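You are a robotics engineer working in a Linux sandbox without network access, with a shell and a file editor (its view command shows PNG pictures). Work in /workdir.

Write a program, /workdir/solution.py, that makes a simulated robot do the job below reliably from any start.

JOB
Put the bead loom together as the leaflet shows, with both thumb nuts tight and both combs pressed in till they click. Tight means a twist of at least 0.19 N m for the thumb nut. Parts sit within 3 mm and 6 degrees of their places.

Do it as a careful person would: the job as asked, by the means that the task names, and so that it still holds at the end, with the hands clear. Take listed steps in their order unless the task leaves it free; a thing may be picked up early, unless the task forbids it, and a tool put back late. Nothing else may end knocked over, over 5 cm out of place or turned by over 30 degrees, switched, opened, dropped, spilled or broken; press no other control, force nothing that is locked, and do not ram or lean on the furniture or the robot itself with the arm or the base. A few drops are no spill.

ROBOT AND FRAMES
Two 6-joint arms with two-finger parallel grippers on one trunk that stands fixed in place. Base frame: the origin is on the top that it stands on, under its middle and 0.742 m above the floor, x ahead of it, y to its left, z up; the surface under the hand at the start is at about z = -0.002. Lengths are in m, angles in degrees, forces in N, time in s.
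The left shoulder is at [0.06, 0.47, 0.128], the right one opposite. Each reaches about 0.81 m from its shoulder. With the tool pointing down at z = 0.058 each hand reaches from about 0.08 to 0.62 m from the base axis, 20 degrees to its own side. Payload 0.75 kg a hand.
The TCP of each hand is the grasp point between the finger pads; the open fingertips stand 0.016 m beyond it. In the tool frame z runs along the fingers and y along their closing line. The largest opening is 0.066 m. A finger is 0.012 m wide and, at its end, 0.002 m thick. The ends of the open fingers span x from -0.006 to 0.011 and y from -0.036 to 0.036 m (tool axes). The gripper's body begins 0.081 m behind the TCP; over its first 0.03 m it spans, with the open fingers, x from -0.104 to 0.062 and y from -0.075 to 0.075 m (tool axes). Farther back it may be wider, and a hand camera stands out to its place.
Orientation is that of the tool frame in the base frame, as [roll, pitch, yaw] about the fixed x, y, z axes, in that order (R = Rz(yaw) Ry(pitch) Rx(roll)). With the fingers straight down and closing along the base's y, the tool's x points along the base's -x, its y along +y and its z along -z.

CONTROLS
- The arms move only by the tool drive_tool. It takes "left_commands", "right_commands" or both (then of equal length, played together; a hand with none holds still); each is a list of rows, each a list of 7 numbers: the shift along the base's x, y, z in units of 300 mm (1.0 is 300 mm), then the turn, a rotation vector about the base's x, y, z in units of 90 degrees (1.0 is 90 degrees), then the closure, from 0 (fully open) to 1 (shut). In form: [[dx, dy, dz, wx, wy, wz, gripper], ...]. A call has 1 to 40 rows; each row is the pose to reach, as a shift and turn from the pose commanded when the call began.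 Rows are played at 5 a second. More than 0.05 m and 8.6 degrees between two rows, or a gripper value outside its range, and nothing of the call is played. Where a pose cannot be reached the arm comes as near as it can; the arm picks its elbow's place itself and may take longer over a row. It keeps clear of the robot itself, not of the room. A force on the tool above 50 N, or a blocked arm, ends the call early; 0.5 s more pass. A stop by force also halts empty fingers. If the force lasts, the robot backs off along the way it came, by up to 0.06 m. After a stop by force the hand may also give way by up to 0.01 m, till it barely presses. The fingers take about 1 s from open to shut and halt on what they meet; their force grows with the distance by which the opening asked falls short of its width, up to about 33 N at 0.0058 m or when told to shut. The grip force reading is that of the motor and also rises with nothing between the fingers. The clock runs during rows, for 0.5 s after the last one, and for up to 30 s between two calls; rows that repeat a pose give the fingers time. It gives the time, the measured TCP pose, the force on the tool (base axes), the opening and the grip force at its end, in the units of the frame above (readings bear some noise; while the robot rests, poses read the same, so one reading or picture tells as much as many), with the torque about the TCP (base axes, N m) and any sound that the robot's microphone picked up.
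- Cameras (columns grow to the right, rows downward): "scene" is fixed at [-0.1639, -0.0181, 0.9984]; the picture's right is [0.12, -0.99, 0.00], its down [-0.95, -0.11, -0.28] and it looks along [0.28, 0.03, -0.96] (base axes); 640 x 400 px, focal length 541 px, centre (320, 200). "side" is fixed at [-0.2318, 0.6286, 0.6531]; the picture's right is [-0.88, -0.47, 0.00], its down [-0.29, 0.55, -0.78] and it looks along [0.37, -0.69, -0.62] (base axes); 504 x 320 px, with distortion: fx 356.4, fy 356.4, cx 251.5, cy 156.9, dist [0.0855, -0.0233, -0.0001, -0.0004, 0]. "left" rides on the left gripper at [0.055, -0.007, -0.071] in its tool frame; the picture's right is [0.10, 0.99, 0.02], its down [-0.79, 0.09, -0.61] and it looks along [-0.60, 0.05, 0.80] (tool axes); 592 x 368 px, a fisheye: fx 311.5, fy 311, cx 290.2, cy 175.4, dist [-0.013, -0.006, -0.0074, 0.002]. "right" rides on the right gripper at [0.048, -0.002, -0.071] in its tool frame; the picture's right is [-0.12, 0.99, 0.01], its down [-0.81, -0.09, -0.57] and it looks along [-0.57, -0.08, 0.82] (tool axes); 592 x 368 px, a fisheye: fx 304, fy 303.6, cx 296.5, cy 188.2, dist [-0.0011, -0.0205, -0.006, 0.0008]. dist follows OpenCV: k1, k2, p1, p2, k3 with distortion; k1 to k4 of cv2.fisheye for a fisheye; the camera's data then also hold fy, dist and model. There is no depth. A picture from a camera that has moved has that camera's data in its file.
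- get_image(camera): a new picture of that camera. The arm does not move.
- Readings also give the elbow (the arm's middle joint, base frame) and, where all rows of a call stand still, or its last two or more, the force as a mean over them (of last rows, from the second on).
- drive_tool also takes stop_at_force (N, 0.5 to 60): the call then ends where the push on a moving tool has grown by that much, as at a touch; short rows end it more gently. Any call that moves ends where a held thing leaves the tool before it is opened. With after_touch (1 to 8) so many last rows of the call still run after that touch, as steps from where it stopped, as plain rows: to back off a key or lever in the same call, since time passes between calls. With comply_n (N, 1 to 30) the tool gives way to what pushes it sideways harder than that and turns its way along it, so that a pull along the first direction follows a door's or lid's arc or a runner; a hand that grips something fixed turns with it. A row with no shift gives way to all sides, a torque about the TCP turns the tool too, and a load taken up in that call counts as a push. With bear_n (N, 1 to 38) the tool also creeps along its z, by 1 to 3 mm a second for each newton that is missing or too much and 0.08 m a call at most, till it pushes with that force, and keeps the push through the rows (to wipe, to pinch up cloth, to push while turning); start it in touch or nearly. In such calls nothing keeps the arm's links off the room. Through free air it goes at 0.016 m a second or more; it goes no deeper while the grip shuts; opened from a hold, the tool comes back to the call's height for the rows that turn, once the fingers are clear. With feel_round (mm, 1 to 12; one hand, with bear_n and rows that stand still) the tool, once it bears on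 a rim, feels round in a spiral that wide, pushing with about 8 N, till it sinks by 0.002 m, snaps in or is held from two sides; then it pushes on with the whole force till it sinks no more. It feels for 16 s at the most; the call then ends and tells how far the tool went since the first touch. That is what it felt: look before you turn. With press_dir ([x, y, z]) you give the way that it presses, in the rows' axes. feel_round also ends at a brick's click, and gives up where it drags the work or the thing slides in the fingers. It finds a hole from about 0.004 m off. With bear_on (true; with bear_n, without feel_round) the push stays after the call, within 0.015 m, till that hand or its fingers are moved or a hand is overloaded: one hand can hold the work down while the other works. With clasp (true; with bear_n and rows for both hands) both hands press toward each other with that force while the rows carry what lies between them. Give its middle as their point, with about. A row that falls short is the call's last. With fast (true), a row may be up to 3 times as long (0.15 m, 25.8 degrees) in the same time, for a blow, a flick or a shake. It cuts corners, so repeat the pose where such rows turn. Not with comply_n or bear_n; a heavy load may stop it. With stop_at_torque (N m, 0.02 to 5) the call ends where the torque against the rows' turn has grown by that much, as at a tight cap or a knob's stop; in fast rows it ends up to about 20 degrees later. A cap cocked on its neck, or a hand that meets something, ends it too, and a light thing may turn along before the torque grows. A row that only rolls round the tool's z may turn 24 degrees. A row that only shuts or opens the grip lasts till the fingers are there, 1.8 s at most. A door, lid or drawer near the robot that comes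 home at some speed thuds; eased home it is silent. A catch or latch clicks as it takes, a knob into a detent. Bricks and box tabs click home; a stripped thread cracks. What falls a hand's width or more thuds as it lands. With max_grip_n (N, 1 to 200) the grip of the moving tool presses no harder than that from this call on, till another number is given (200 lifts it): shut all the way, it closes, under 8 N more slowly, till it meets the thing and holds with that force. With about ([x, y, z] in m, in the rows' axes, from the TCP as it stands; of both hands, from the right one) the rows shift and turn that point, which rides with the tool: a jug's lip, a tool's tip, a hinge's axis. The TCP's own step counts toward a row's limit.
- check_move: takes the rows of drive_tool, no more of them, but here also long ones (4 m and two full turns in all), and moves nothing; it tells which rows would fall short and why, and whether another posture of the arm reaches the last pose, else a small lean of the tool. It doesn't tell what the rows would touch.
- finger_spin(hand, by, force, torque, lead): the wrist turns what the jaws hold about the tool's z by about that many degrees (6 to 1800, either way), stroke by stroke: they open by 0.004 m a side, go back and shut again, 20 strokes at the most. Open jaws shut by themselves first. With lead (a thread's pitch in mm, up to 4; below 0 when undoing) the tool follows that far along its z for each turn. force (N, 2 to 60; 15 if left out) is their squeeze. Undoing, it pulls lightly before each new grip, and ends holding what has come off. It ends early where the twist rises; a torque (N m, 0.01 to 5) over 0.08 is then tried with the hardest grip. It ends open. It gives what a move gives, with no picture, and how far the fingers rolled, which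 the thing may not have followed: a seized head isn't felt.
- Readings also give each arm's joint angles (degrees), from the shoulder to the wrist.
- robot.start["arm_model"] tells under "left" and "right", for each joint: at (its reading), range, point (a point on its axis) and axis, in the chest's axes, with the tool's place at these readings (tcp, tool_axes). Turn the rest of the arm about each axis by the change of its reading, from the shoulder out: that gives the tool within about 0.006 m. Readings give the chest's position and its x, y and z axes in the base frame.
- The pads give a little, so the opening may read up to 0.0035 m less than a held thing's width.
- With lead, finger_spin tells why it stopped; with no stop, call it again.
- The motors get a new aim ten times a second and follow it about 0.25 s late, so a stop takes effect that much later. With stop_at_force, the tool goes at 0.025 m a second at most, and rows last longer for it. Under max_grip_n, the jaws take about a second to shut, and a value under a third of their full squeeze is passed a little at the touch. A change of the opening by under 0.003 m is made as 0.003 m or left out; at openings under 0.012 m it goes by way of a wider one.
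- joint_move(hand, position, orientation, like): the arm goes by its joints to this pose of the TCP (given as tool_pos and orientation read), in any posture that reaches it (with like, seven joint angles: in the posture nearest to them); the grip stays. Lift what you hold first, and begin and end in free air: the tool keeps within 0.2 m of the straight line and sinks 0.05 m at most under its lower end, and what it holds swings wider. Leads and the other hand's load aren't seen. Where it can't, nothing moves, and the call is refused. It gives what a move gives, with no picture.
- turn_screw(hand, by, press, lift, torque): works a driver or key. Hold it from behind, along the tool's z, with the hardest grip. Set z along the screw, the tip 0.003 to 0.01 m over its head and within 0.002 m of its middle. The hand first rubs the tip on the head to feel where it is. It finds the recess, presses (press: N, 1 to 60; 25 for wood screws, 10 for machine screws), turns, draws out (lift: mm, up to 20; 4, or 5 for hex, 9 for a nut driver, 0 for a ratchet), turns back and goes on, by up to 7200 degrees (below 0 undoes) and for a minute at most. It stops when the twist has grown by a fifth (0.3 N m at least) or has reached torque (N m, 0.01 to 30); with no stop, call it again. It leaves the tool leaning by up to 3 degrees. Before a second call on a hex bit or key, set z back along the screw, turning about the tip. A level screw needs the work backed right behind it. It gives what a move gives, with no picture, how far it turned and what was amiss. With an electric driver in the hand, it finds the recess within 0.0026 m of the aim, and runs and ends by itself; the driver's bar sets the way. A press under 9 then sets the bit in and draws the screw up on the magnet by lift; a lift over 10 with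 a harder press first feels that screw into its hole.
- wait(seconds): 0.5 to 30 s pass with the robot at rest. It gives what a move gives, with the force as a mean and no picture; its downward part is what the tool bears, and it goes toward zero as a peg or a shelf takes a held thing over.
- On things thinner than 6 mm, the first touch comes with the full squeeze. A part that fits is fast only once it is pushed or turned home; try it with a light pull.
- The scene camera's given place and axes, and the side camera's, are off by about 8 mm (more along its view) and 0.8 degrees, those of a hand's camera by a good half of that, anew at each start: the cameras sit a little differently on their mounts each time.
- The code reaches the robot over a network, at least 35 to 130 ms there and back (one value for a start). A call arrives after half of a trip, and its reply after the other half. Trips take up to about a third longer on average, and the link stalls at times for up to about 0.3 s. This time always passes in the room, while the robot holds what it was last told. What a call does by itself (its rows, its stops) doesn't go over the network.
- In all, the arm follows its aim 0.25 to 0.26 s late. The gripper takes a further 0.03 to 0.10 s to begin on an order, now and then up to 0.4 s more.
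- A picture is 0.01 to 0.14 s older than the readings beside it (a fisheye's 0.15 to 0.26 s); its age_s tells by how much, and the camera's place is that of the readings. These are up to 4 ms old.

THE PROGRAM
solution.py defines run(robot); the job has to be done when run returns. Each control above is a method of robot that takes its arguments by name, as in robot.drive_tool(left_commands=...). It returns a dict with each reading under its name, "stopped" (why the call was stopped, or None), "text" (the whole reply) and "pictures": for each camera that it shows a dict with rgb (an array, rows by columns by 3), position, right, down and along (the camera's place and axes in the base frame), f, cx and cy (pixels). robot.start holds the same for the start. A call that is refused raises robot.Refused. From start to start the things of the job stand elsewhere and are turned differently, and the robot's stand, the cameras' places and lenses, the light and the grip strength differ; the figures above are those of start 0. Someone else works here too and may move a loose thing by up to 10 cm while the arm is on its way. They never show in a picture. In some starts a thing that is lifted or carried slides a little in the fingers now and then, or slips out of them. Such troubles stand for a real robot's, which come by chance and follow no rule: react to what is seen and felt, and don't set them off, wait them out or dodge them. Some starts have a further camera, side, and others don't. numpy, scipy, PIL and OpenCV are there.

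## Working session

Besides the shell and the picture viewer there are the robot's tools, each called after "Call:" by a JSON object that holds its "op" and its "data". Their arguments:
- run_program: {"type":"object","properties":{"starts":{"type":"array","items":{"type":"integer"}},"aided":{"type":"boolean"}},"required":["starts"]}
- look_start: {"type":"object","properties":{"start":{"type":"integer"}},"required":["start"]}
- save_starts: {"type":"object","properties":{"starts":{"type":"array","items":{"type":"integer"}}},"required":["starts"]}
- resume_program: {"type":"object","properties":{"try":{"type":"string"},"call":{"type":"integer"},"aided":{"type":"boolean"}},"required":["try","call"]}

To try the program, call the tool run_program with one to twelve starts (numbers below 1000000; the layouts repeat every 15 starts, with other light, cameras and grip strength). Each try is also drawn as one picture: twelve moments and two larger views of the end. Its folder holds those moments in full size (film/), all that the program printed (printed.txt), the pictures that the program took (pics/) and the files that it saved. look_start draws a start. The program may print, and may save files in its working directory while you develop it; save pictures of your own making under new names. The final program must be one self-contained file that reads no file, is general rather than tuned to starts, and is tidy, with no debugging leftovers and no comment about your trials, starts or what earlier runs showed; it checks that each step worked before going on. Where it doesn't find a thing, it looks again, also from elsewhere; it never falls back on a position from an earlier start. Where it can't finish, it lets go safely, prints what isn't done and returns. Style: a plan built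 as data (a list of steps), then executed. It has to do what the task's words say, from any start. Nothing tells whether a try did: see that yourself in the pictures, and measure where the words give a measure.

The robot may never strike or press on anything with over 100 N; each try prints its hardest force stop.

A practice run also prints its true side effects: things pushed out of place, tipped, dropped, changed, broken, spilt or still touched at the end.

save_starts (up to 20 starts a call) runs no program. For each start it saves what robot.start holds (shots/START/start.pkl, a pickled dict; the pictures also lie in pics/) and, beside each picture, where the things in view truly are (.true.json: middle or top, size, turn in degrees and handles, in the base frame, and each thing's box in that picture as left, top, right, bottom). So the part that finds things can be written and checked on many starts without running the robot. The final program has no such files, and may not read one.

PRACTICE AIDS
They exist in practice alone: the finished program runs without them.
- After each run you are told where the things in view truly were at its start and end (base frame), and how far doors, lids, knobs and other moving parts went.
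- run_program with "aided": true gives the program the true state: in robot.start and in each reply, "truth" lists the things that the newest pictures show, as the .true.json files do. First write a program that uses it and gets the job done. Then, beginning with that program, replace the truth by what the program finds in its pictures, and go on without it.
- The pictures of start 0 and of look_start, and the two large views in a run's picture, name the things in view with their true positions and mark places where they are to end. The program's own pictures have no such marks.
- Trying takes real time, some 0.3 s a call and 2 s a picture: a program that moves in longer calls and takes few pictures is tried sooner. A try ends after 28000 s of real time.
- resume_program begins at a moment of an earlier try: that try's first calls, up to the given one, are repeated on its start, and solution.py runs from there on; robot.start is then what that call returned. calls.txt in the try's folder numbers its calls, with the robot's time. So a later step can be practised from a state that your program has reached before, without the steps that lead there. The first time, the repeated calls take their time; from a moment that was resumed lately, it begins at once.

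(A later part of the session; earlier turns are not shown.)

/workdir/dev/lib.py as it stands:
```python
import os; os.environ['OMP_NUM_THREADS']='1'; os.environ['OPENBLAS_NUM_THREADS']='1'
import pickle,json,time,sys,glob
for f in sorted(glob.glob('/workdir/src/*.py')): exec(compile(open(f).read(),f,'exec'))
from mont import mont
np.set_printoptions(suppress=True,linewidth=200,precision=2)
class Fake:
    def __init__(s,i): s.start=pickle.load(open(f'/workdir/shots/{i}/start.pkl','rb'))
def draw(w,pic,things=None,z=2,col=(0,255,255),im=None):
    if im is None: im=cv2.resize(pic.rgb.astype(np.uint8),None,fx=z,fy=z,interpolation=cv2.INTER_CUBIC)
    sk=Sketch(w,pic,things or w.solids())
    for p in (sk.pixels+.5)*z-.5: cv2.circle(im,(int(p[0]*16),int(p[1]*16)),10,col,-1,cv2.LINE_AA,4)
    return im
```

```bash
cd /workdir && cat src/d_vision.py
```

```text
# ---------------------------------------------------------------- pictures

class Picture:
    """One camera picture: its lens, its colours and its edges."""

    BINS = 8

    def __init__(self, camera, data):
        self.camera = camera
        self.rgb = np.asarray(data["rgb"], np.float32)
        self.extent = np.array(self.rgb.shape[1::-1])
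        self.given = pose(np.multiply(data["position"], 1000))
        self.given[:3, :3] = Rotation.from_matrix(np.c_[data["right"], data["down"], data["along"]]).as_matrix()
        self.focal = np.array([data["f"], data.get("fy", data["f"])])
        self.centre = np.array([data["cx"], data["cy"]])
        self.fisheye = data.get("model") == "fisheye"
        self.dist = np.r_[data.get("dist", []), np.zeros(5)]
        mix = np.float32([[0.4, 0.45, 0.15], [0.6, 0, -0.6], [0.35, -0.7, 0.35]])
        smooth = cv2.GaussianBlur(self.rgb @ mix.T, (0, 0), 0.6)
        light = cv2.GaussianBlur(smooth[..., 0], (0, 0), 8)[..., None] + 40
        self.slopes = [cv2.Scharr(smooth, -1, *order) / (32 * light) for order in ((1, 0), (0, 1))]
        self.faint = max(0.012, 2.2 * float(np.median(length(self.slopes[0][::3, ::3]))))
        self.maps = {}

    def project(self, points):
        """Pixels of points that are given in the camera's frame."""
        k = self.dist
        if self.fisheye:
            angle = np.minimum(np.arctan2(length(points[:, :2]), points[:, 2]), 1.35)
            plane = unit(points[:, :2]) * (angle * np.polyval([*k[3::-1], 1], angle ** 2))[:, None]
        else:
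            plane = points[:, :2] / np.maximum(points[:, 2:], 1)
            square = np.minimum(length(plane) ** 2, 1.5)
            plane = plane * np.polyval([k[4], k[1], k[0], 1], square)[:, None]
        return plane * self.focal + self.centre

    def shows(self, pixels):
        inside = np.all((pixels > 4) & (pixels < self.extent - 5), axis=1)
        return inside & (length((pixels - self.centre) / self.focal) < (0.9 if self.fisheye else 9))

    @staticmethod
    def sample(image, pixels):
        return cv2.remap(image, np.float32(pixels), None, cv2.INTER_LINEAR)

    def crossings(self, pixels, normals, reach):
        """The edges met along each normal: their distances and strengths (0 to 1)."""
        steps = np.arange(-reach - 0.5, reach + 0.6, 0.5)
        line = pixels[:, None] + steps[:, None] * normals[:, None]
        aside = (normals[:, ::-1] * [1.5, -1.5])[:, None]
        slope = length(sum(self.sample(image, line + k * aside) * normals[:, axis, None, None]
                           for axis, image in enumerate(self.slopes) for k in (-1, 0, 1))) / 3
        before, here, after = slope[:, :-2], slope[:, 1:-1], slope[:, 2:]
        peak = (here > before) & (here >= after)
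        fine = np.where(peak, 0.25 * (after - before) / np.maximum(2 * here - before - after, 1e-9), 0)
        rival = cv2.dilate(here, np.ones((1, 11), np.uint8))
        strength = here ** 2 / (here ** 2 + self.faint ** 2) * np.sqrt(here / (rival + 1e-9))
        return steps[1:-1] + fine, peak * strength

    def edge_map(self, slack):
        """For each direction, how well an edge is met within slack pixels, less what chance gives."""
        if slack not in self.maps:
            maps = []
            size = 2 * int(slack) + 1
            for angle in np.arange(self.BINS) * np.pi / self.BINS:
                c, s = float(np.cos(angle)), float(np.sin(angle))
                if (0, angle) not in self.maps:
                    across, along = (cv2.blur(cv2.transform((a * self.slopes[0] + b * self.slopes[1]) ** 2,
                                                            np.ones((1, 3))), (3, 3)) for a, b in ((c, s), (-s, c)))
                    self.maps[0, angle] = across / (across + 4 * along + (1.7 * self.faint) ** 2)
                near = cv2.dilate(self.maps[0, angle], cv2.getStructuringElement(cv2.MORPH_ELLIPSE, (size, size)))
                near = cv2.GaussianBlur(near, (0, 0), 0.3 + 0.6 * slack) - 0.5 * cv2.blur(near, (41, 41))
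                near[[0, -1]] = near[:, [0, -1]] = 0.1
                maps.append(near)
            self.maps[slack] = np.array(maps)
        return self.maps[slack]

    def match(self, pixels, normals, slack):
        """How well each set of pixels lies on edges with these normals."""
        bins = np.round(np.arctan2(normals[:, 1], normals[:, 0]) * self.BINS / np.pi).astype(int) % self.BINS
        spots = np.clip(pixels + 0.5, 0, np.float32(self.extent - 1)).astype(np.int32)
        return self.edge_map(slack)[bins, spots[..., 1], spots[..., 0]]


# ---------------------------------------------------------------- what is known

class Frame:
    """A pose that hangs on a parent, with six unknown numbers of correction in the filter."""

    def __init__(self, world, shape=None, name="", sized=False):
        self.world, self.shape, self.name, self.sized = world, shape, name, sized
        self.slot = world.allot(np.zeros(6))
        self.parent, self.anchor = None, np.eye(4)

    def put(self, parent, local, spread):
        """Starts afresh from this pose in the parent's frame, as unsure as spread says."""
        self.parent, self.anchor = parent, local
        self.world.forget(self.slot, spread)

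    def loosen(self, spread, pivot=(0, 0, 0)):
        """Allows for a move of unknown size; its turn is about the pivot, a point of this frame."""
        mix = np.eye(6)
        mix[:3, 3:] = RAD * np.cross(np.eye(3), self.local[:3, :3] @ np.multiply(pivot, self.scale))
        self.world.cov[self.slot, self.slot] += mix @ np.diag(np.square(spread)) @ mix.T

    @property
    def scale(self):
        return self.world.size if self.sized else 1.0

    @property
    def local(self):
        return nudged(self.anchor, self.world.mean[self.slot])

    @property
    def pose(self):
        return self.locate()[0]

    def at(self, local):
        """The base frame's view of a pose that is given in this frame, at nominal size."""
        T = local.copy()
        T[:3, 3] *= self.scale
        return self.pose @ T

    def view(self, T):
        """The inverse of at."""
        local = inv(self.pose) @ T
        local[:3, 3] /= self.scale
        return local

    def locate(self):
        """The pose, and its twist for each unknown of the filter."""
        local = self.local
        outer, twists = np.eye(4), np.zeros((6, len(self.world.mean)))
        if self.parent:
            outer, twists = self.parent.locate()
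            if self.parent.sized:
                twists[:3, 0] += outer[:3, :3] @ local[:3, 3]
                local[:3, 3] *= self.world.size
        T = outer @ local
        twists[:, self.slot] = free_twists(outer[:3, :3], T[:3, 3])
        return T, twists


class Wrist(Frame):
    """The true place of a tool: its reading, moved by the joints' unknown errors."""

    def __init__(self, world, chain):
        super().__init__(world)
        self.chain = chain
        self.offsets = world.allot([1.5, 1.5, 1.5, 2.5, 2.5, 2.5])
        self.drift = world.allot(JOINT_DRIFT)
        self.play = world.allot(JOINT_PLAY)
        self.joints, self.solved, self.twists = chain.zero, None, None

    def read(self, joints):
        """Takes a new reading; the farther the arm has gone, the less is known of its errors."""
        gone = abs(joints - self.joints)
        self.world.forget(self.play, JOINT_PLAY, np.exp(-0.05 - gone / 0.6 - gone.max() / 8))
        self.world.forget(self.drift, JOINT_DRIFT, np.exp(-(length(gone) / 60) ** 2 - length(gone) / 400))
        self.world.forget(self.slot, [0.3, 0.3, 0.3, 0.1, 0.1, 0.1], np.exp(-0.05 - gone.max() / 5))
        self.joints = joints

    @property
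    def errors(self):
        return sum(self.world.mean[slot] for slot in (self.offsets, self.drift, self.play))

    def locate(self):
        joints = self.joints + self.errors
        if not np.array_equal(joints, self.solved):
            self.solved, (self.anchor, self.twists) = joints, self.chain.forward(joints)
        T, twists = super().locate()
        for slot in (self.offsets, self.drift, self.play):
            twists[:, slot] = self.twists
        return T, twists

    def joints_for(self, T, near):
        """The joint readings at which the tool truly has this pose."""
        return self.chain.solve(nudged(T, -self.world.mean[self.slot]), near + self.errors) - self.errors


class Sketch:
    """The visible edges of some things in a picture, and how they move with the unknowns."""

    def __init__(self, world, picture, things):
        camera, camera_twists = world.cameras[picture.camera].locate()
        eye, back = camera[:3, 3], inv(camera)
        parts, self.motions = [], []
        for index, thing in enumerate(things):
            T, twists = thing.locate()
            points, steps, numbers = thing.shape.outline(apply(inv(T), eye) / thing.scale)
            arms = points @ T[:3, :3].T
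            parts.append((T[:3, 3] + arms * thing.scale, steps @ T[:3, :3].T * thing.scale, arms * thing.sized,
                          numbers + 200 * index, np.full(len(points), index), np.arange(len(points))))
            self.motions.append(twists - camera_twists)
        columns = [np.concatenate(column) for column in zip(*parts)]
        points, owners = columns[0], columns[4]
        seen = picture.shows(picture.project(apply(back, points)))
        for other in world.solids():
            into = inv(other.pose)
            own = owners[seen] == (things.index(other) if other in things else -1)
            margin = np.where(own, -0.15, -0.15 if other.sized else 0.5)[:, None]
            lifted = points[seen] + unit(eye - points[seen]) * np.where(own, 0, 1.5)[:, None]
            seen[seen] = ~other.shape.hides(apply(into, eye) / other.scale, apply(into, lifted) / other.scale, margin)
        self.points, steps, self.growth, self.edges, self.owners, self.index = [column[seen] for column in columns]
        self.pixels = picture.project(apply(back, self.points))
        self.lens = np.stack([picture.project(apply(back, self.points + 0.01 * axis)) - self.pixels
                              for axis in np.eye(3)], axis=2) / 0.01
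        tangents = np.einsum("nij,nj->ni", self.lens, steps)
        self.normals = unit(tangents[:, ::-1] * [1, -1])
        self.weights = np.minimum(length(tangents) / 4, 1.5)

    def rates(self, directions):
        """How far each pixel moves along its direction for a unit of each unknown."""
        pull = np.einsum("nij,ni->nj", self.lens, np.broadcast_to(directions, self.pixels.shape))
        wrench = np.hstack([pull, np.cross(self.points, pull)])
        rates = np.vstack([wrench[self.owners == index] @ motion for index, motion in enumerate(self.motions)])
        rates[:, 0] += (pull * self.growth).sum(1)
        return rates


class World:
    """The filter: the mean and covariance of all unknowns, the first being the parts' size."""

    def __init__(self):
        self.mean, self.cov = np.zeros(0), np.zeros((0, 0))
        self.allot([0.06])
        self.cameras, self.things = {}, []
        self.random = np.random.default_rng(0)

    @property
    def size(self):
        return 1 + self.mean[0]

    def allot(self, spread):
        slot = slice(len(self.mean), len(self.mean) + len(spread))
        self.mean, self.cov = np.pad(self.mean, (0, len(spread))), np.pad(self.cov, (0, len(spread)))
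        self.forget(slot, spread)
        return slot

    def forget(self, slot, spread, keep=0.0):
        """Lets some unknowns fade toward zero with this spread; keep is the share that stays."""
        keep = np.broadcast_to(keep, len(spread))
        self.mean[slot] *= keep
        self.cov[slot] *= keep[:, None]
        self.cov[:, slot] *= keep
        self.doubt(slot, np.sqrt(1 - keep ** 2) * spread)

    def doubt(self, slot, spread):
        self.cov[slot, slot] += np.diag(np.square(spread) + 1e-8)

    def solids(self):
        return [thing for thing in self.things if thing.parent]

    def guesses(self, picture, things, root, count):
        """Likely corrections, in units of the spread, from a search that goes from coarse to fine."""
        sketch = Sketch(self, picture, things)
        if len(sketch.pixels) < 8:
            return []
        _, sizes, ways = np.linalg.svd(sketch.rates(sketch.normals) @ root, full_matrices=False)
        sizes = sizes / np.sqrt(len(sketch.pixels))
        if sizes[0] < 1.2:
            return []
        ways, sizes = ways[sizes > 0.3][:9], sizes[sizes > 0.3][:9]
        total = np.cumsum(sketch.weights)
        some = np.searchsorted(total, np.linspace(0, total[-1], 160, endpoint=False))
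        basis = np.stack([sketch.rates(axis)[some] @ root @ ways.T for axis in np.eye(2)], axis=1)
        basis, pixels = np.float32(basis.reshape(-1, len(sizes)).T), np.float32(sketch.pixels[some])
        slacks = [6, 3, 1.5, 0.7]
        while len(slacks) > 1 and np.prod(1 + 2 * sizes / slacks[1]) < 5000:
            slacks.pop(0)
        tries = int(np.clip(8 * np.prod(1 + 2 * sizes / slacks[0]), 500, 30000))
        crowd = 1.2 * self.random.standard_normal((tries, len(sizes)))

        def merit(trials, slack):
            moved = pixels + (np.float32(trials) @ basis).reshape(len(trials), -1, 2)
            return picture.match(moved, sketch.normals[some], slack).mean(1) - 0.003 * (trials ** 2).sum(1)

        crowd = crowd[np.argsort(-merit(crowd, slacks[0]))[:60]]
        for slack in np.repeat(slacks, 3):
            noise = self.random.standard_normal((len(crowd), 24, len(sizes))) * np.minimum(0.5 * slack / sizes, 0.5)
            noise[:, 0] = 0
            trials = crowd[:, None] + noise
            merits = merit(trials.reshape(-1, len(sizes)), slack).reshape(len(crowd), -1)
            order = np.argsort(-merits.max(1))[:max(20, int(0.85 * len(crowd)))]
            crowd = trials[order, merits.argmax(1)[order]]
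        best = []
        for guess in crowd:
            if all(length((guess - other) * sizes) > 2 for other in best):
                best.append(guess)
        return [guess @ ways for guess in best[:count]]

    def settle(self, picture, things, prior, root, guess):
        """Pulls the model's edges onto the picture's, starting from a guess."""
        information = np.eye(len(guess))
        for widths in ((2.0, 1.6, 1.3), (1.1, 0.9, 0.8), (0.7, 0.7)):
            self.mean, origin = prior + root @ guess, guess
            sketch = Sketch(self, picture, things)
            if len(sketch.pixels) < 8:
                return -np.inf, 0 * guess, np.eye(len(guess)), np.zeros((2, len(things)))
            rates = sketch.rates(sketch.normals) @ root
            offsets, strengths = picture.crossings(sketch.pixels, sketch.normals, round(2.5 * widths[0]) + 1)
            for width in widths:
                odds = strengths * np.exp(-0.5 * ((offsets - (rates @ (guess - origin))[:, None]) / width) ** 2)
                goals = (odds * offsets).sum(1) / (odds.sum(1) + 1e-9)
                trust = sketch.weights * odds.sum(1) / (odds.sum(1) + 0.25)
                weights = trust / (0.5 * width ** 2 + 0.03 * np.bincount(sketch.edges, trust)[sketch.edges])
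                information = np.eye(len(guess)) + rates.T @ (rates * weights[:, None])
                guess = np.linalg.solve(information, rates.T @ (weights * (goals + rates @ origin)))
        met, shown = (np.bincount(sketch.owners, w, len(things)) for w in (sketch.weights * odds.max(1), sketch.weights))
        merit = (met.sum() + 3) / (shown.sum() + 15) - 0.003 * guess @ guess
        self.last = sketch, goals, trust, weights
        return merit, guess, information, np.array([met / (shown + 1e-9), shown])

    def fit(self, picture, things, least=0.3, count=3):
        """Corrects the filter by these things' edges, if enough are met. Gives each one's share met."""
        prior, root = self.mean.copy(), np.linalg.cholesky(self.cov + 1e-10 * np.eye(len(self.cov)))
        starts = [np.zeros(len(prior))] + self.guesses(picture, things, root, count)
        merit, guess, information, (shares, shown) = max(
            (self.settle(picture, things, prior, root, start) for start in starts), key=lambda result: result[0])
        self.mean = prior
        if merit > least:
            self.mean = prior + root @ guess
            self.cov = root @ np.linalg.solve(information, root.T)
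        return merit, shares, shown, guess @ guess
```

```bash
cd /workdir && cat src/f_bench.py dev/hook.py dev/ov.py build.sh; ls runs/005_start0
```

```text
# ---------------------------------------------------------------- finding things

class Bench:
    """The robot, its cameras and the things in front of it."""

    def __init__(self, robot):
        self.robot, self.world = robot, World()
        self.arms = {side: Arm(self, side) for side in SIDES}
        for arm in self.arms.values():
            arm.note(robot.start)
        self.table = Frame(self.world)
        self.table.put(None, flat(z=-3), [0, 0, 5, 0, 0, 0])
        self.base = self.add("base", base_shape())
        self.boards = {side: self.add(side + " board", board_shape(sign)) for side, sign in SIDES.items()}
        self.parts = {}
        for side, kind in itertools.product(SIDES, KINDS):
            if kind != "spool" or side == "right":
                part = self.parts[side, kind] = self.add(f"{side} {kind}", KINDS[kind].shape)
                part.kind = KINDS[kind]

    def add(self, name, shape):
        self.world.things.append(Frame(self.world, shape, name, sized=True))
        return self.world.things[-1]

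    def call(self, control, **arguments):
        reply = getattr(self.robot, control)(**arguments)
        for arm in self.arms.values():
            arm.note(reply)
        return reply

    def picture(self, camera):
        return Picture(camera, self.robot.get_image(camera=camera)["pictures"][camera])

    def family(self, root):
        """A thing and all that rests on it."""
        return [root] + [t for child in self.world.things if child.parent is root for t in self.family(child)]

    def wood_map(self, picture):
        """A plan of the table: 1 where the picture shows wood, -1 where table, 0 where neither."""
        points = np.c_[GRID.reshape(-1, 2), np.full(GRID[..., 0].size, self.table.pose[2, 3] + 14)]
        pixels = picture.project(apply(inv(self.world.cameras[picture.camera].pose), points))
        shown = picture.shows(pixels).reshape(GRID.shape[:2])
        colour = np.log(picture.sample(cv2.GaussianBlur(picture.rgb, (0, 0), 1), pixels.reshape(GRID.shape)) + 12)
        light, warmth = colour.mean(2), colour[..., 0] - colour[..., 2]
        middle = shown & (abs(GRID[..., 0] - 150) < 170) & (abs(GRID[..., 1]) < 350)
        bare = middle & (light > np.percentile(light[middle], 60))
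        bare &= warmth <= np.median(warmth[bare])
        wood = np.clip((warmth - np.median(warmth[bare]) - 0.25) / 0.1, -1, 1)
        return np.float32(wood * shown * ((wood > 0) | (light > np.median(light[bare]) - 0.45)))

    @staticmethod
    def slab_on(plan, half, yaws, region):
        """The best place and turn of a wooden slab with these half sides, and how well it fits."""
        span = np.arange(-70, 71) * CELL
        xs, ys = np.meshgrid(span, span, indexing="ij")
        best = (-np.inf, None)
        for yaw in yaws:
            c, s = np.cos(yaw * RAD), np.sin(yaw * RAD)
            out = np.maximum(abs(c * xs + s * ys) - half[0], abs(c * ys - s * xs) - half[1])
            kernel = np.clip(-out / CELL, -1, 1) * np.where(out < -15, 0.5, out < 12)
            scores = np.where(region, cv2.filter2D(plan, -1, kernel / abs(kernel).sum(), borderType=0), -1)
            cell = np.unravel_index(scores.argmax(), scores.shape)
            if scores[cell] > best[0]:
                best = (scores[cell], flat(*GRID[cell], 0, yaw))
        return best

    def survey(self):
        """Finds the boards and the base in the fixed cameras' pictures."""
        world, start = self.world, self.robot.start
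        pictures = [Picture(name, start["pictures"][name]) for name in ("scene",) if name in start["pictures"]]
        for picture in pictures:
            world.cameras[picture.camera] = Frame(world)
            world.cameras[picture.camera].put(None, picture.given, [6, 6, 10, 0.5, 0.5, 0.5])
        plan = self.wood_map(pictures[0])
        ahead = abs(GRID[..., 0] - 170) < 130
        found = []
        for size in np.arange(0.88, 1.13, 0.04):
            boards = {side: self.slab_on(plan, size * np.array([120, 75]), range(-30, 31, 3),
                                         ahead & (abs(GRID[..., 1] - 280 * sign) < 110)) for side, sign in SIDES.items()}
            found.append((sum(score for score, _ in boards.values()), size, boards))
        _, size, boards = max(found, key=lambda entry: entry[0])
        world.forget(slice(0, 1), [0.03])
        world.mean[0] = size - 1
        for side, (_, place) in boards.items():
            self.boards[side].put(self.table, place, [15, 15, 0, 0, 0, 3])
            local = apply(inv(place), np.dstack([GRID, 0 * plan]))
            plan[(abs(local[..., 0]) < 124 * size) & (abs(local[..., 1]) < 79 * size)] = -0.5
        score, place = self.slab_on(plan, size * np.array([150, 45]), range(40, 141, 2), ahead & (abs(GRID[..., 1]) < 150))
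        self.base.put(self.table, place, [15, 15, 0, 0, 0, 4])
        for (side, _), part in self.parts.items():
            x, y, z, yaw = part.kind.home
            part.put(self.boards[side], flat(x, y * SIDES[side], z, yaw), [0.3, 0.3, 0, 0, 0, 0.3])
        for picture in pictures:
            for root in (*self.boards.values(), self.base):
                world.fit(picture, self.family(root))
        for side, arm in self.arms.items():
            world.fit(Picture(side, start["pictures"][side]), arm.fingers)


CELL = 2.5
GRID = np.dstack(np.meshgrid(np.arange(-100, 450, CELL), np.arange(-500, 500, CELL), indexing="ij"))


# ---- development logging
import pickle as _pk, time as _tm, traceback as _tb
np.set_printoptions(suppress=True,linewidth=200,precision=2)
_T=[]; _S=[]; _G={'n':0,'truth':None,'t':0}
def _log(self,*a): _T.append('    # '+' '.join(str(np.round(x,2)) if isinstance(x,(float,np.floating)) else str(x) for x in a))
Job.log=_log
class _Rec:
    def __init__(s,r): s.r=r; s.start=r.start; s.Refused=r.Refused; s.seen={}; s.truth(r.start,True)
    def truth(s,o,quiet=False):
        for t in o.get('truth') or []:
            k=(t['name'],tuple(t['centre']),t['yaw'],t['tilt'])
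            if k not in s.seen and not quiet: _T.append(f"      TRUE {k}")
            s.seen[k]=1
    def __getattr__(s,name):
        def f(**k):
            _G['n']+=1; h=k.get('hand') or ('left' if 'left_commands' in k else 'right')
            a={x:(len(v) if x.endswith('commands') else v) for x,v in k.items()}
            try: o=getattr(s.r,name)(**k)
            except Exception as e: _T.append(f"{_G['n']} {name} {a} REFUSED {e}"); raise
            if name=='get_image': _T.append(f"{_G['n']} image {k['camera']} pic {len(_S)}"); _S.append(dict(data={x:v for x,v in o['pictures'][k['camera']].items() if x!='rgb'},cam=k['camera'],fits=[]))
            else:
                extra=[l for l in o['text'].split('\n') if not l.startswith(('time','left_','right_','chest','left joints','right joints'))]
                _G['t']=o.get('time',_G['t']); a=' '.join(f"{x.replace('_commands','')}={v}" for x,v in a.items())
                _T.append(f"{_G['n']} {name.replace('drive_tool','')} {a} t={o.get('time')} p={o.get(h+'_tool_pos')} F={o.get(h+'_contact_force')} Mz={o.get(h+'_moment',[0]*3)[2]} w={o.get(h+'_grip_width')} {o['stopped'] or ''} {extra or ''}")
            s.truth(o); return o
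        return f
def _frames(w):
    F=list(w.things)+list(w.cameras.values())
    for f in F:
        if f.parent and f.parent not in F: F.append(f.parent)
    return F
def _state(w,cov):
    return dict(mean=w.mean.copy(),cov=np.linalg.cholesky(w.cov+1e-10*np.eye(len(w.cov)))[np.tril_indices(len(w.cov))].astype(np.float32) if cov else None,
        frames={f.slot.start:(f.parent.slot.start if f.parent else None,f.anchor.copy(),getattr(f,'joints',None)) for f in _frames(w)})
_fit=World.fit
def _fit2(w,picture,things,*a,**k):
    first=bool(_S) and not _S[-1]['fits']; before=_state(w,first); t=_tm.time()
    r=_fit(w,picture,things,*a,**k)
    if _S and len(_S[-1]['fits'])<4: _S[-1]['fits'].append(([f.name for f in things],before))
    if _S: _S[-1]['after']=_state(w,False)
    _T.append(f"      fit {r[0]:.2f} chi {r[3]:.0f} s={w.size:.3f} "+' '.join(f"{f.name.replace('right ','R').replace('left ','L')}:{s:.2f}/{n:.0f}" for f,s,n in zip(things,r[1],r[2]) if n>3)+f" ({_tm.time()-t:.1f}s)")
    return r
World.fit=_fit2
_run=run
def run(robot):
    t=_tm.time()
    try: _run(_Rec(robot))
    except Exception: _T.append(_tb.format_exc()); print(_T[-1][-600:])
    finally:
        open('trace.txt','w').write('\n'.join(_T)+'\n')
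        st={k:v for k,v in robot.start.items() if k!='pictures'}; st['pictures']={c:{x:v for x,v in p.items() if x!='rgb'} for c,p in robot.start['pictures'].items()}
        _pk.dump((st,_S),open('snap.pkl','wb')); print('real',round(_tm.time()-t))
from lib import *
from PIL import Image
class Run:
    def __init__(s,run):
        s.dir=sorted(glob.glob(f'/workdir/runs/*{run}'))[-1]; s.start,s.S=pickle.load(open(s.dir+'/snap.pkl','rb'))
        for c,p in s.start['pictures'].items(): p['rgb']=np.array(Image.open(f'{s.dir}/pics/000_{c}.png').convert('RGB'))
        s.files=sorted((f for f in glob.glob(s.dir+'/pics/*.png') if '/000_' not in f),key=lambda f:int(os.path.basename(f).split('_')[0]))
        s.job=j=Job(s); s.w=w=j.world
        for c in('scene','side'):
            if len(w.mean)<len([x for x in s.S if 'after' in x][0]['after']['mean']): w.cameras[c]=Frame(w)
        s.F={f.slot.start:f for f in w.things+list(w.cameras.values())+[j.table]+[a.wrist for a in j.arms.values()]}
        s.n={f.name:f for f in w.things}
    def pic(s,i): return Picture(s.S[i]['cam'],dict(s.S[i]['data'],rgb=np.array(Image.open(s.files[i]).convert('RGB'))))
    def load(s,st):
        w=s.w; w.mean=st['mean'].copy()
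        if st['cov'] is not None:
            L=np.zeros((len(w.mean),)*2); L[np.tril_indices(len(L))]=st['cov']; w.cov=L@L.T
        for k,(p,a,q) in st['frames'].items():
            f=s.F[k]; f.parent=s.F.get(p); f.anchor=a
            if q is not None: f.joints=q; f.solved=None
    def after(s,i):
        while 'after' not in s.S[i]: i-=1
        s.load(s.S[i]['after'])
if __name__=='__main__':
    r=Run(sys.argv[1]); idx=list(eval(sys.argv[2])); ims=[]; mode=sys.argv[3] if len(sys.argv)>3 else ''
    for i in idx:
        p=r.pic(i)
        if 'after' in r.S[i] and 'r' not in mode:
            r.load(r.S[i]['fits'][0][1] if 'b' in mode else r.S[i]['after']); im=draw(r.w,p)
        else: im=cv2.resize(p.rgb.astype(np.uint8),None,fx=2,fy=2,interpolation=cv2.INTER_CUBIC)
        ims.append(im[60:500,300:880] if 'z' in mode else im)
    mont(ims,min(len(ims),3 if len(ims)!=4 else 2),'/tmp/m.jpg',1 if 'z' in mode else .55,labels=idx)
#!/bin/bash
cd /workdir
if [ "$1" = final ]; then cat src/*.py | grep -v -e '#DEV' -e '\.log("' > solution.py; else cat src/*.py dev/hook.py > solution.py; fi
python3 -c "import solution"
calls.txt
film
film.png
pics
printed.txt
snap.pkl
solution.py
trace.txt
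```

```bash
cd /workdir && wc runs/005_start0/trace.txt && sed -n 1,190p runs/005_start0/trace.txt | cut -c1-230
```

```text
  799  8719 60493 runs/005_start0/trace.txt
      fit 0.68 chi 6 s=1.030 Rboard:0.71/200 Rend:0.73/131 Rnut:0.66/20 Rcomb:0.74/23 Rroller:0.79/27 Rspool:0.67/44 (0.3s)
      fit 0.66 chi 8 s=1.033 Lboard:0.67/201 Lend:0.72/132 Lnut:0.65/21 Lcomb:0.79/23 Lroller:0.76/27 (0.3s)
      fit 0.63 chi 1 s=1.034 base:0.67/172 (0.2s)
      fit 0.87 chi 4 s=1.034 finger:0.98/52 finger:0.98/53 (0.1s)
      fit 0.88 chi 3 s=1.034 finger:0.96/56 finger:0.99/55 (0.1s)
1  right=8 t=4.5 p=[0.2112, -0.2478, 0.1922] F=[5.1, 6.7, 2.4] Mz=0.01 w=0.0661  
2 image right pic 0
      fit 0.76 chi 9 s=1.036 base:0.86/97 Rboard:0.87/166 Rend:0.78/317 Rcomb:0.61/24 Rroller:0.87/30 Rspool:0.68/99 (0.4s)
3  left=8 t=7.3 p=[0.152, 0.284, 0.1911] F=[3.4, -6.0, 5.0] Mz=0.02 w=0.0661  
4 image left pic 1
      fit 0.73 chi 20 s=1.029 base:0.85/113 Lboard:0.83/152 Lend:0.77/318 Lcomb:0.63/12 Lroller:0.88/31 (0.3s)
    # STEP right end
5  right=10 t=10.6 p=[0.2367, -0.2198, 0.1219] F=[0.6, 1.3, 3.2] Mz=-0.02 w=0.0661  
6 image right pic 2
      fit 0.70 chi 7 s=1.030 base:0.71/210 Rboard:0.87/166 Rend:0.73/428 Rcomb:0.47/64 (0.2s)
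7  right=4 t=12.4 p=[0.2396, -0.2211, 0.0952] F=[0.3, 0.0, 4.4] Mz=0.0 w=0.0331  
8 image right pic 3
      fit 0.69 chi 4 s=1.031 base:0.65/84 Rboard:0.85/153 Rend:0.72/451 Rcomb:0.46/71 (0.2s)
9  right=4 t=14.2 p=[0.2409, -0.22, 0.0783] F=[-0.6, 1.7, 4.5] Mz=-0.01 w=0.0331  
10  right=4 t=15.7 p=[0.2425, -0.2187, 0.0705] F=[1.8, 0.0, 5.4] Mz=-0.01 w=0.0331  
    # pick miss [-1.62  0.02 -0.66 -0.28  0.21  0.25]
11  right=1 t=16.6 p=[0.2414, -0.2185, 0.0771] F=[0.6, 0.3, -6.6] Mz=-0.03 w=0.0331  
12  right=3 t=17.9 p=[0.2413, -0.2195, 0.0683] F=[1.1, -0.4, 5.3] Mz=0.02 w=0.0331  
    # pick miss [-0.51  0.89  1.56  0.13  0.12 -0.15]
13  right=1 t=18.9 p=[0.2402, -0.218, 0.0781] F=[1.2, 0.5, -6.8] Mz=0.04 w=0.0331  
14  right=4 t=20.4 p=[0.2386, -0.218, 0.0712] F=[1.3, -0.4, 4.7] Mz=-0.02 w=0.0331  
    # pick miss [ 2.18 -0.55 -1.34  0.03 -0.07 -0.24]
15  right=1 t=21.2 p=[0.2413, -0.2175, 0.0767] F=[-0.4, 1.0, -6.5] Mz=-0.03 w=0.0331  
16  right=3 t=22.5 p=[0.2395, -0.2188, 0.0699] F=[0.1, 1.0, 4.9] Mz=-0.02 w=0.0331  
    # pick miss [ 1.25  0.26 -0.03  0.04 -0.27  0.26]
17  right=1 t=23.4 p=[0.2411, -0.2184, 0.0776] F=[0.8, 0.6, -5.4] Mz=0.02 w=0.0331  
18 image right pic 4
      fit 0.73 chi 3 s=1.030 base:0.71/63 Rboard:0.90/115 Rend:0.75/500 Rcomb:0.36/39 (0.2s)
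    # pick miss seen [ 0.41 -0.51 -6.32  0.2  -0.09  0.07]
19  right=2 t=25.2 p=[0.241, -0.2184, 0.079] F=[-0.1, 0.4, -2.1] Mz=-0.02 w=0.0152  
      TRUE ('loom end', (0.235, -0.221, 0.042), 1.0, 0)
20 image right pic 5
      fit 0.72 chi 7 s=1.029 base:0.75/11 Rboard:0.92/127 Rcomb:0.40/43 (0.1s)
      fit 0.71 chi 1 s=1.026 Rend:0.73/493 (0.1s)
21  right=5 t=27.2 p=[0.2426, -0.2169, 0.0927] F=[0.2, 1.8, -7.5] Mz=-0.06 w=0.0152  
      TRUE ('loom end', (0.237, -0.219, 0.056), 1.0, 0)
22  right=4 t=28.7 p=[0.2449, -0.2143, 0.1116] F=[-0.2, 1.8, -6.5] Mz=-0.03 w=0.0152  
      TRUE ('loom end', (0.239, -0.217, 0.075), 1.0, 0)
23 image right pic 6
      fit 0.75 chi 3 s=1.026 base:0.87/49 Rboard:0.91/132 Rcomb:0.51/65 (0.1s)
      fit 0.72 chi 0 s=1.026 Rend:0.74/492 (0.2s)
    # in hand [ 0.32  0.13  0.56 -0.19  0.18  0.05]
24  right=16 t=33.1 p=[0.1769, -0.0897, 0.1172] F=[-3.8, -8.5, -2.9] Mz=-0.05 w=0.0152  
      TRUE ('loom end', (0.177, -0.082, 0.082), -86.0, 3)
25 image right pic 7
      TRUE ('loom end', (0.178, -0.082, 0.082), -86.0, 3)
      fit 0.61 chi 15 s=1.030 base:0.74/97 Rboard:0.57/169 Rcomb:0.46/10 Rroller:0.85/41 Rspool:0.73/61 (0.2s)
      fit 0.70 chi 3 s=1.030 Rend:0.72/493 (0.1s)
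26  right=1 t=34.3 p=[0.1501, -0.0917, 0.1121] F=[2.8, 11.0, -1.8] Mz=0.06 w=0.0152  
      TRUE ('loom end', (0.15, -0.085, 0.076), -86.0, 1)
27  right=3 t=35.6 p=[0.148, -0.093, 0.1048] F=[0.8, 2.3, 3.6] Mz=0.01 w=0.0152  
      TRUE ('loom end', (0.148, -0.086, 0.069), -86.0, 1)
    # before look [ 0.91 -1.   20.91  0.16 -0.58 -0.44]
28 image right pic 8
      fit 0.68 chi 8 s=1.030 base:0.82/156 Rboard:0.61/216 Rcomb:0.75/59 Rroller:0.86/58 (0.1s)
      fit 0.72 chi 1 s=1.030 Rend:0.74/493 (0.1s)
    # hover [ 2.01 -1.12 21.11  0.27 -0.7  -0.3 ]
29  right=1 t=36.8 p=[0.1468, -0.0913, 0.1124] F=[0.7, 0.3, -6.6] Mz=-0.05 w=0.0152  
      TRUE ('loom end', (0.146, -0.085, 0.077), -86.0, 0)
30  right=3 t=38.1 p=[0.1471, -0.0919, 0.1043] F=[-1.3, 1.0, 3.3] Mz=0.01 w=0.0152  
      TRUE ('loom end', (0.146, -0.085, 0.069), -86.0, 0)
    # before look [ 0.11 -0.43 20.53 -0.1  -0.17 -0.07]
31 image right pic 9
      fit 0.69 chi 3 s=1.030 base:0.77/196 Rboard:0.62/217 Rcomb:0.76/59 Rroller:0.86/58 (0.1s)
      fit 0.72 chi 1 s=1.030 Rend:0.74/493 (0.1s)
    # hover [ 0.36 -0.45 20.28 -0.07 -0.21 -0.02]
32  right=5 t=40.2 p=[0.1473, -0.0918, 0.0976] F=[0.3, 1.6, 2.5] Mz=0.03 w=0.0152  
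      TRUE ('loom end', (0.146, -0.085, 0.062), -86.0, 0)
    # touch [ 0.45 -0.4  13.62 -0.09 -0.19 -0.03]
33 image right pic 10
      fit 0.69 chi 2 s=1.030 base:0.76/189 Rboard:0.61/213 Rcomb:0.72/55 Rroller:0.86/59 (0.1s)
      fit 0.72 chi 1 s=1.029 Rend:0.74/493 (0.1s)
    # seen [ 0.41 -0.38 13.76 -0.03 -0.21 -0.01]
34  right=7 t=42.6 p=[0.1476, -0.0915, 0.0856] F=[-0.4, 2.7, 19.4] Mz=0.03 w=0.0152  
      TRUE ('loom end', (0.146, -0.085, 0.05), -85.0, 0)
35 image right pic 11
      fit 0.66 chi 2 s=1.029 base:0.71/190 Rboard:0.61/196 Rcomb:0.72/42 Rroller:0.87/46 (0.1s)
      fit 0.49 chi 15 s=1.029 Rend:0.55/489 (0.1s)
    # down [ 0.53  0.26  1.54  0.2  -0.26  0.04]
36  right=2 t=45.1 p=[0.1477, -0.0915, 0.0856] F=[0.1, 0.7, 0.8] Mz=-0.03 w=0.0251  
37  right=5 t=46.7 p=[0.1476, -0.0907, 0.1144] F=[0.4, 1.2, -6.8] Mz=0.03 w=0.0251  
38  right=4 t=48.2 p=[0.148, -0.0887, 0.1343] F=[-0.2, 1.6, -5.8] Mz=-0.02 w=0.0661  
39 image right pic 12
      fit 0.72 chi 2 s=1.029 base:0.74/199 Rend:0.74/422 Rboard:0.67/224 Rcomb:0.78/54 Rroller:0.83/53 (0.4s)
    # seated [ 0.22 -0.51  1.17 -0.1   0.69 -0.16]
40  right=8 t=51.0 p=[0.1979, -0.2468, 0.1694] F=[4.3, 7.6, 1.0] Mz=-0.03 w=0.0661  
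    # STEP left end
41  left=10 t=53.8 p=[0.1973, 0.2546, 0.1187] F=[0.7, -0.5, 4.7] Mz=0.04 w=0.0661  
42 image left pic 13
      fit 0.66 chi 21 s=1.029 base:0.71/188 Rend:0.76/73 Lboard:0.90/176 Lend:0.69/504 Lcomb:0.61/69 (0.4s)
43  left=4 t=55.8 p=[0.1985, 0.2541, 0.0961] F=[-0.1, -0.6, 4.4] Mz=0.08 w=0.0331  
44 image left pic 14
      fit 0.71 chi 3 s=1.029 base:0.64/119 Rend:0.65/22 Lboard:0.89/163 Lend:0.71/530 Lcomb:0.70/76 (0.3s)
45  left=4 t=57.6 p=[0.1981, 0.2521, 0.0781] F=[0.5, -0.6, 4.8] Mz=0.04 w=0.0331  
46  left=3 t=58.9 p=[0.1982, 0.252, 0.0722] F=[1.1, -0.4, 4.8] Mz=0.0 w=0.0331  
    # pick miss [ 1.11 -0.14 -1.37  0.07  0.05  0.03]
47  left=1 t=59.8 p=[0.1999, 0.2512, 0.0805] F=[-0.1, 0.5, -6.0] Mz=-0.01 w=0.0331  
48  left=4 t=61.2 p=[0.1993, 0.252, 0.071] F=[1.1, -0.3, 5.0] Mz=0.0 w=0.0331  
    # pick miss [-0.08 -0.13 -0.18  0.08  0.09  0.11]
49 image left pic 15
      fit 0.67 chi 2 s=1.029 base:0.47/93 Rend:0.50/10 Lboard:0.85/132 Lend:0.69/584 Lcomb:0.60/54 (0.2s)
    # pick miss seen [-0.11  0.37 -0.28 -0.01 -0.05  0.17]
50  left=2 t=63.1 p=[0.1993, 0.2521, 0.07] F=[-1.0, 2.0, 3.3] Mz=-0.03 w=0.0152  
51 image left pic 16
      fit 0.78 chi 3 s=1.029 base:0.70/20 Lboard:0.90/138 Lcomb:0.70/53 (0.1s)
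      fit 0.70 chi 0 s=1.030 Lend:0.71/570 (0.1s)
52  left=5 t=65.1 p=[0.2009, 0.2509, 0.0866] F=[0.6, -0.2, -7.5] Mz=-0.02 w=0.0152  
      TRUE ('loom end', (0.183, 0.245, 0.059), 8.0, 0)
53  left=4 t=66.6 p=[0.2019, 0.2489, 0.1087] F=[1.1, 0.1, -6.5] Mz=-0.03 w=0.0152  
      TRUE ('loom end', (0.183, 0.242, 0.08), 8.0, 1)
54 image left pic 17
      fit 0.76 chi 7 s=1.030 base:0.80/65 Lboard:0.89/122 Lcomb:0.73/72 (0.1s)
      fit 0.69 chi 0 s=1.030 Lend:0.70/570 (0.1s)
    # in hand [-0.07 -0.26 -0.12  0.05  0.09 -0.05]
55  left=16 t=71.1 p=[0.1708, 0.1208, 0.1019] F=[-3.6, 9.0, -1.7] Mz=0.03 w=0.0152  
      TRUE ('loom end', (0.158, 0.109, 0.073), 95.0, 2)
56 image left pic 18
      TRUE ('loom end', (0.159, 0.109, 0.073), 95.0, 2)
      fit 0.55 chi 12 s=1.031 base:0.62/110 Rend:0.74/30 Lboard:0.56/102 Lroller:0.54/17 (0.2s)
      fit 0.71 chi 2 s=1.031 Lend:0.73/570 (0.1s)
57  left=1 t=72.4 p=[0.1462, 0.1135, 0.1049] F=[0.4, 0.0, -7.3] Mz=-0.06 w=0.0152  
      TRUE ('loom end', (0.133, 0.102, 0.077), 94.0, 1)
58  left=3 t=73.6 p=[0.1462, 0.1158, 0.098] F=[0.3, -6.4, 0.0] Mz=0.03 w=0.0152  
      TRUE ('loom end', (0.133, 0.104, 0.07), 95.0, 1)
    # before look [ 0.99 -0.21 22.01 -0.16 -0.42  0.44]
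59 image left pic 19
      fit 0.64 chi 8 s=1.031 base:0.81/107 Rend:0.79/67 Lboard:0.57/142 Lcomb:0.34/5 Lroller:0.58/23 (0.1s)
      fit 0.71 chi 1 s=1.031 Lend:0.72/570 (0.1s)
    # hover [ 1.99 -0.23 22.17 -0.29 -0.48  0.11]
60  left=1 t=74.8 p=[0.146, 0.1157, 0.1054] F=[-0.4, -0.4, -7.1] Mz=-0.02 w=0.0152  
      TRUE ('loom end', (0.133, 0.104, 0.077), 95.0, 1)
61  left=3 t=76.2 p=[0.1457, 0.1164, 0.0981] F=[0.7, -1.5, 7.1] Mz=0.03 w=0.0152  
      TRUE ('loom end', (0.133, 0.104, 0.07), 94.0, 1)
    # before look [ 1.01  0.79 22.14  0.13 -0.33 -0.08]
62 image left pic 20
      fit 0.66 chi 3 s=1.031 base:0.80/108 Rend:0.78/66 Lboard:0.58/137 Lcomb:0.35/5 Lroller:0.59/24 (0.1s)
      fit 0.70 chi 0 s=1.031 Lend:0.71/570 (0.1s)
    # hover [ 1.16  0.81 22.02  0.04 -0.35 -0.17]
63  left=1 t=77.5 p=[0.1456, 0.1156, 0.1076] F=[0.5, -0.2, -6.6] Mz=-0.03 w=0.0152  
      TRUE ('loom end', (0.132, 0.104, 0.08), 94.0, 1)
64  left=4 t=78.9 p=[0.145, 0.1159, 0.0974] F=[1.4, -0.2, 12.0] Mz=0.02 w=0.0152  
      TRUE ('loom end', (0.132, 0.104, 0.069), 94.0, 0)
    # before look [-0.24  0.36 21.45  0.23  0.16 -0.27]
65 image left pic 21
      fit 0.67 chi 3 s=1.031 base:0.83/108 Rend:0.79/67 Lboard:0.59/137 Lcomb:0.34/8 Lroller:0.57/25 (0.1s)
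      fit 0.58 chi 12 s=1.031 Lend:0.63/570 (0.1s)
    # hover [ 0.18  0.52 21.61  0.15  0.16 -0.31]
66  left=6 t=81.1 p=[0.145, 0.1183, 0.0946] F=[-0.9, 9.4, 22.3] Mz=-0.05 w=0.0156  
      TRUE ('loom end', (0.132, 0.106, 0.067), 94.0, 3)
    # touch [ 0.27  2.93 18.77  0.17  0.05 -0.25]
67 image left pic 22
      fit 0.66 chi 3 s=1.031 base:0.82/102 Rend:0.79/62 Lboard:0.56/131 Lcomb:0.62/6 Lroller:0.59/24 (0.1s)
      fit 0.29 chi 2 s=1.031 Lend:0.30/571 (0.1s)
    # seen [ 0.25  2.89 18.54  0.17 -0.03 -0.33]
68  left=5 bear_n=4 feel_round=3 t=89.3 p=[0.1436, 0.12, 0.0806] F=[-0.3, -1.1, 0.1] Mz=-0.05 w=0.0152 stopped in row 5 (left hand): it sank and bears again, or is held from two sides; the commanded pose is now the measured one ['
      TRUE ('loom base', (0.139, 0.011, 0.024), -85.0, 0)
      TRUE ('loom end', (0.131, 0.108, 0.053), 95.0, 3)
      TRUE ('loom end', (0.146, -0.084, 0.05), -86.0, 0)
69 image left pic 23
      fit 0.68 chi 10 s=1.031 base:0.76/114 Rend:0.80/49 Lboard:0.66/110 Lroller:0.83/13 (0.2s)
      fit 0.73 chi 5 s=1.031 Lend:0.76/559 (0.1s)
    # felt [-0.77  1.79  5.41 -2.49 -1.17  0.18]
70  left=5 t=91.4 p=[0.1448, 0.117, 0.0778] F=[-4.1, 13.4, 9.8] Mz=0.03 w=0.0152  
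      TRUE ('loom end', (0.132, 0.106, 0.05), 95.0, 0)
71 image left pic 24
      fit 0.71 chi 12 s=1.031 base:0.83/118 Rend:0.76/41 Lboard:0.71/116 Lroller:0.76/14 (0.2s)
      fit 0.44 chi 61 s=1.030 Lend:0.64/559 (0.1s)
    # down [-0.42 -0.53  0.92 -0.06 -0.21  0.42]
72  left=2 t=93.1 p=[0.1454, 0.1179, 0.0725] F=[-2.0, 6.1, 1.8] Mz=0.02 w=0.0251  
73  left=5 t=94.8 p=[0.1464, 0.1194, 0.1029] F=[0.4, 1.4, -6.3] Mz=0.0 w=0.0251  
74  left=4 t=96.2 p=[0.1473, 0.1184, 0.1223] F=[0.0, -0.5, -6.8] Mz=-0.02 w=0.0661  
75 image left pic 25
      fit 0.66 chi 11 s=1.030 base:0.79/110 Rend:0.84/70 Lend:0.70/527 Lboard:0.61/201 Lcomb:0.95/7 Lroller:0.60/55 (0.3s)
    # seated [-0.24 -0.38  0.8  -0.43 -0.33  0.26]
76  left=9 t=99.1 p=[0.2083, 0.2607, 0.1689] F=[3.9, -6.5, 2.6] Mz=0.03 w=0.0661  
    # STEP right nut
77  right=11 t=102.0 p=[0.1039, -0.3011, 0.088] F=[-0.2, -0.2, 5.1] Mz=0.01 w=0.0661  
78 image right pic 26
      fit 0.69 chi 30 s=1.033 base:0.62/53 Rend:0.68/132 Rboard:0.90/305 Rnut:0.74/80 Rcomb:0.68/64 Rroller:0.89/45 (0.3s)
79  right=4 t=103.9 p=[0.1009, -0.3069, 0.0618] F=[1.9, -1.6, 5.0] Mz=-0.01 w=0.0429  
80 image right pic 27
      fit 0.71 chi 8 s=1.033 base:0.68/34 Rend:0.72/34 Rboard:0.83/216 Rnut:0.62/93 Rcomb:0.56/11 Rroller:0.99/3 (0.1s)
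81  right=5 t=105.9 p=[0.1005, -0.3056, 0.044] F=[-0.7, 0.9, 6.5] Mz=0.07 w=0.0429  
82  right=4 t=107.3 p=[0.1017, -0.3067, 0.0359] F=[1.1, -0.8, 5.9] Mz=0.0 w=0.0429  
    # pick miss [ 0.46  0.83 -0.1   0.16 -0.29  0.13]
```

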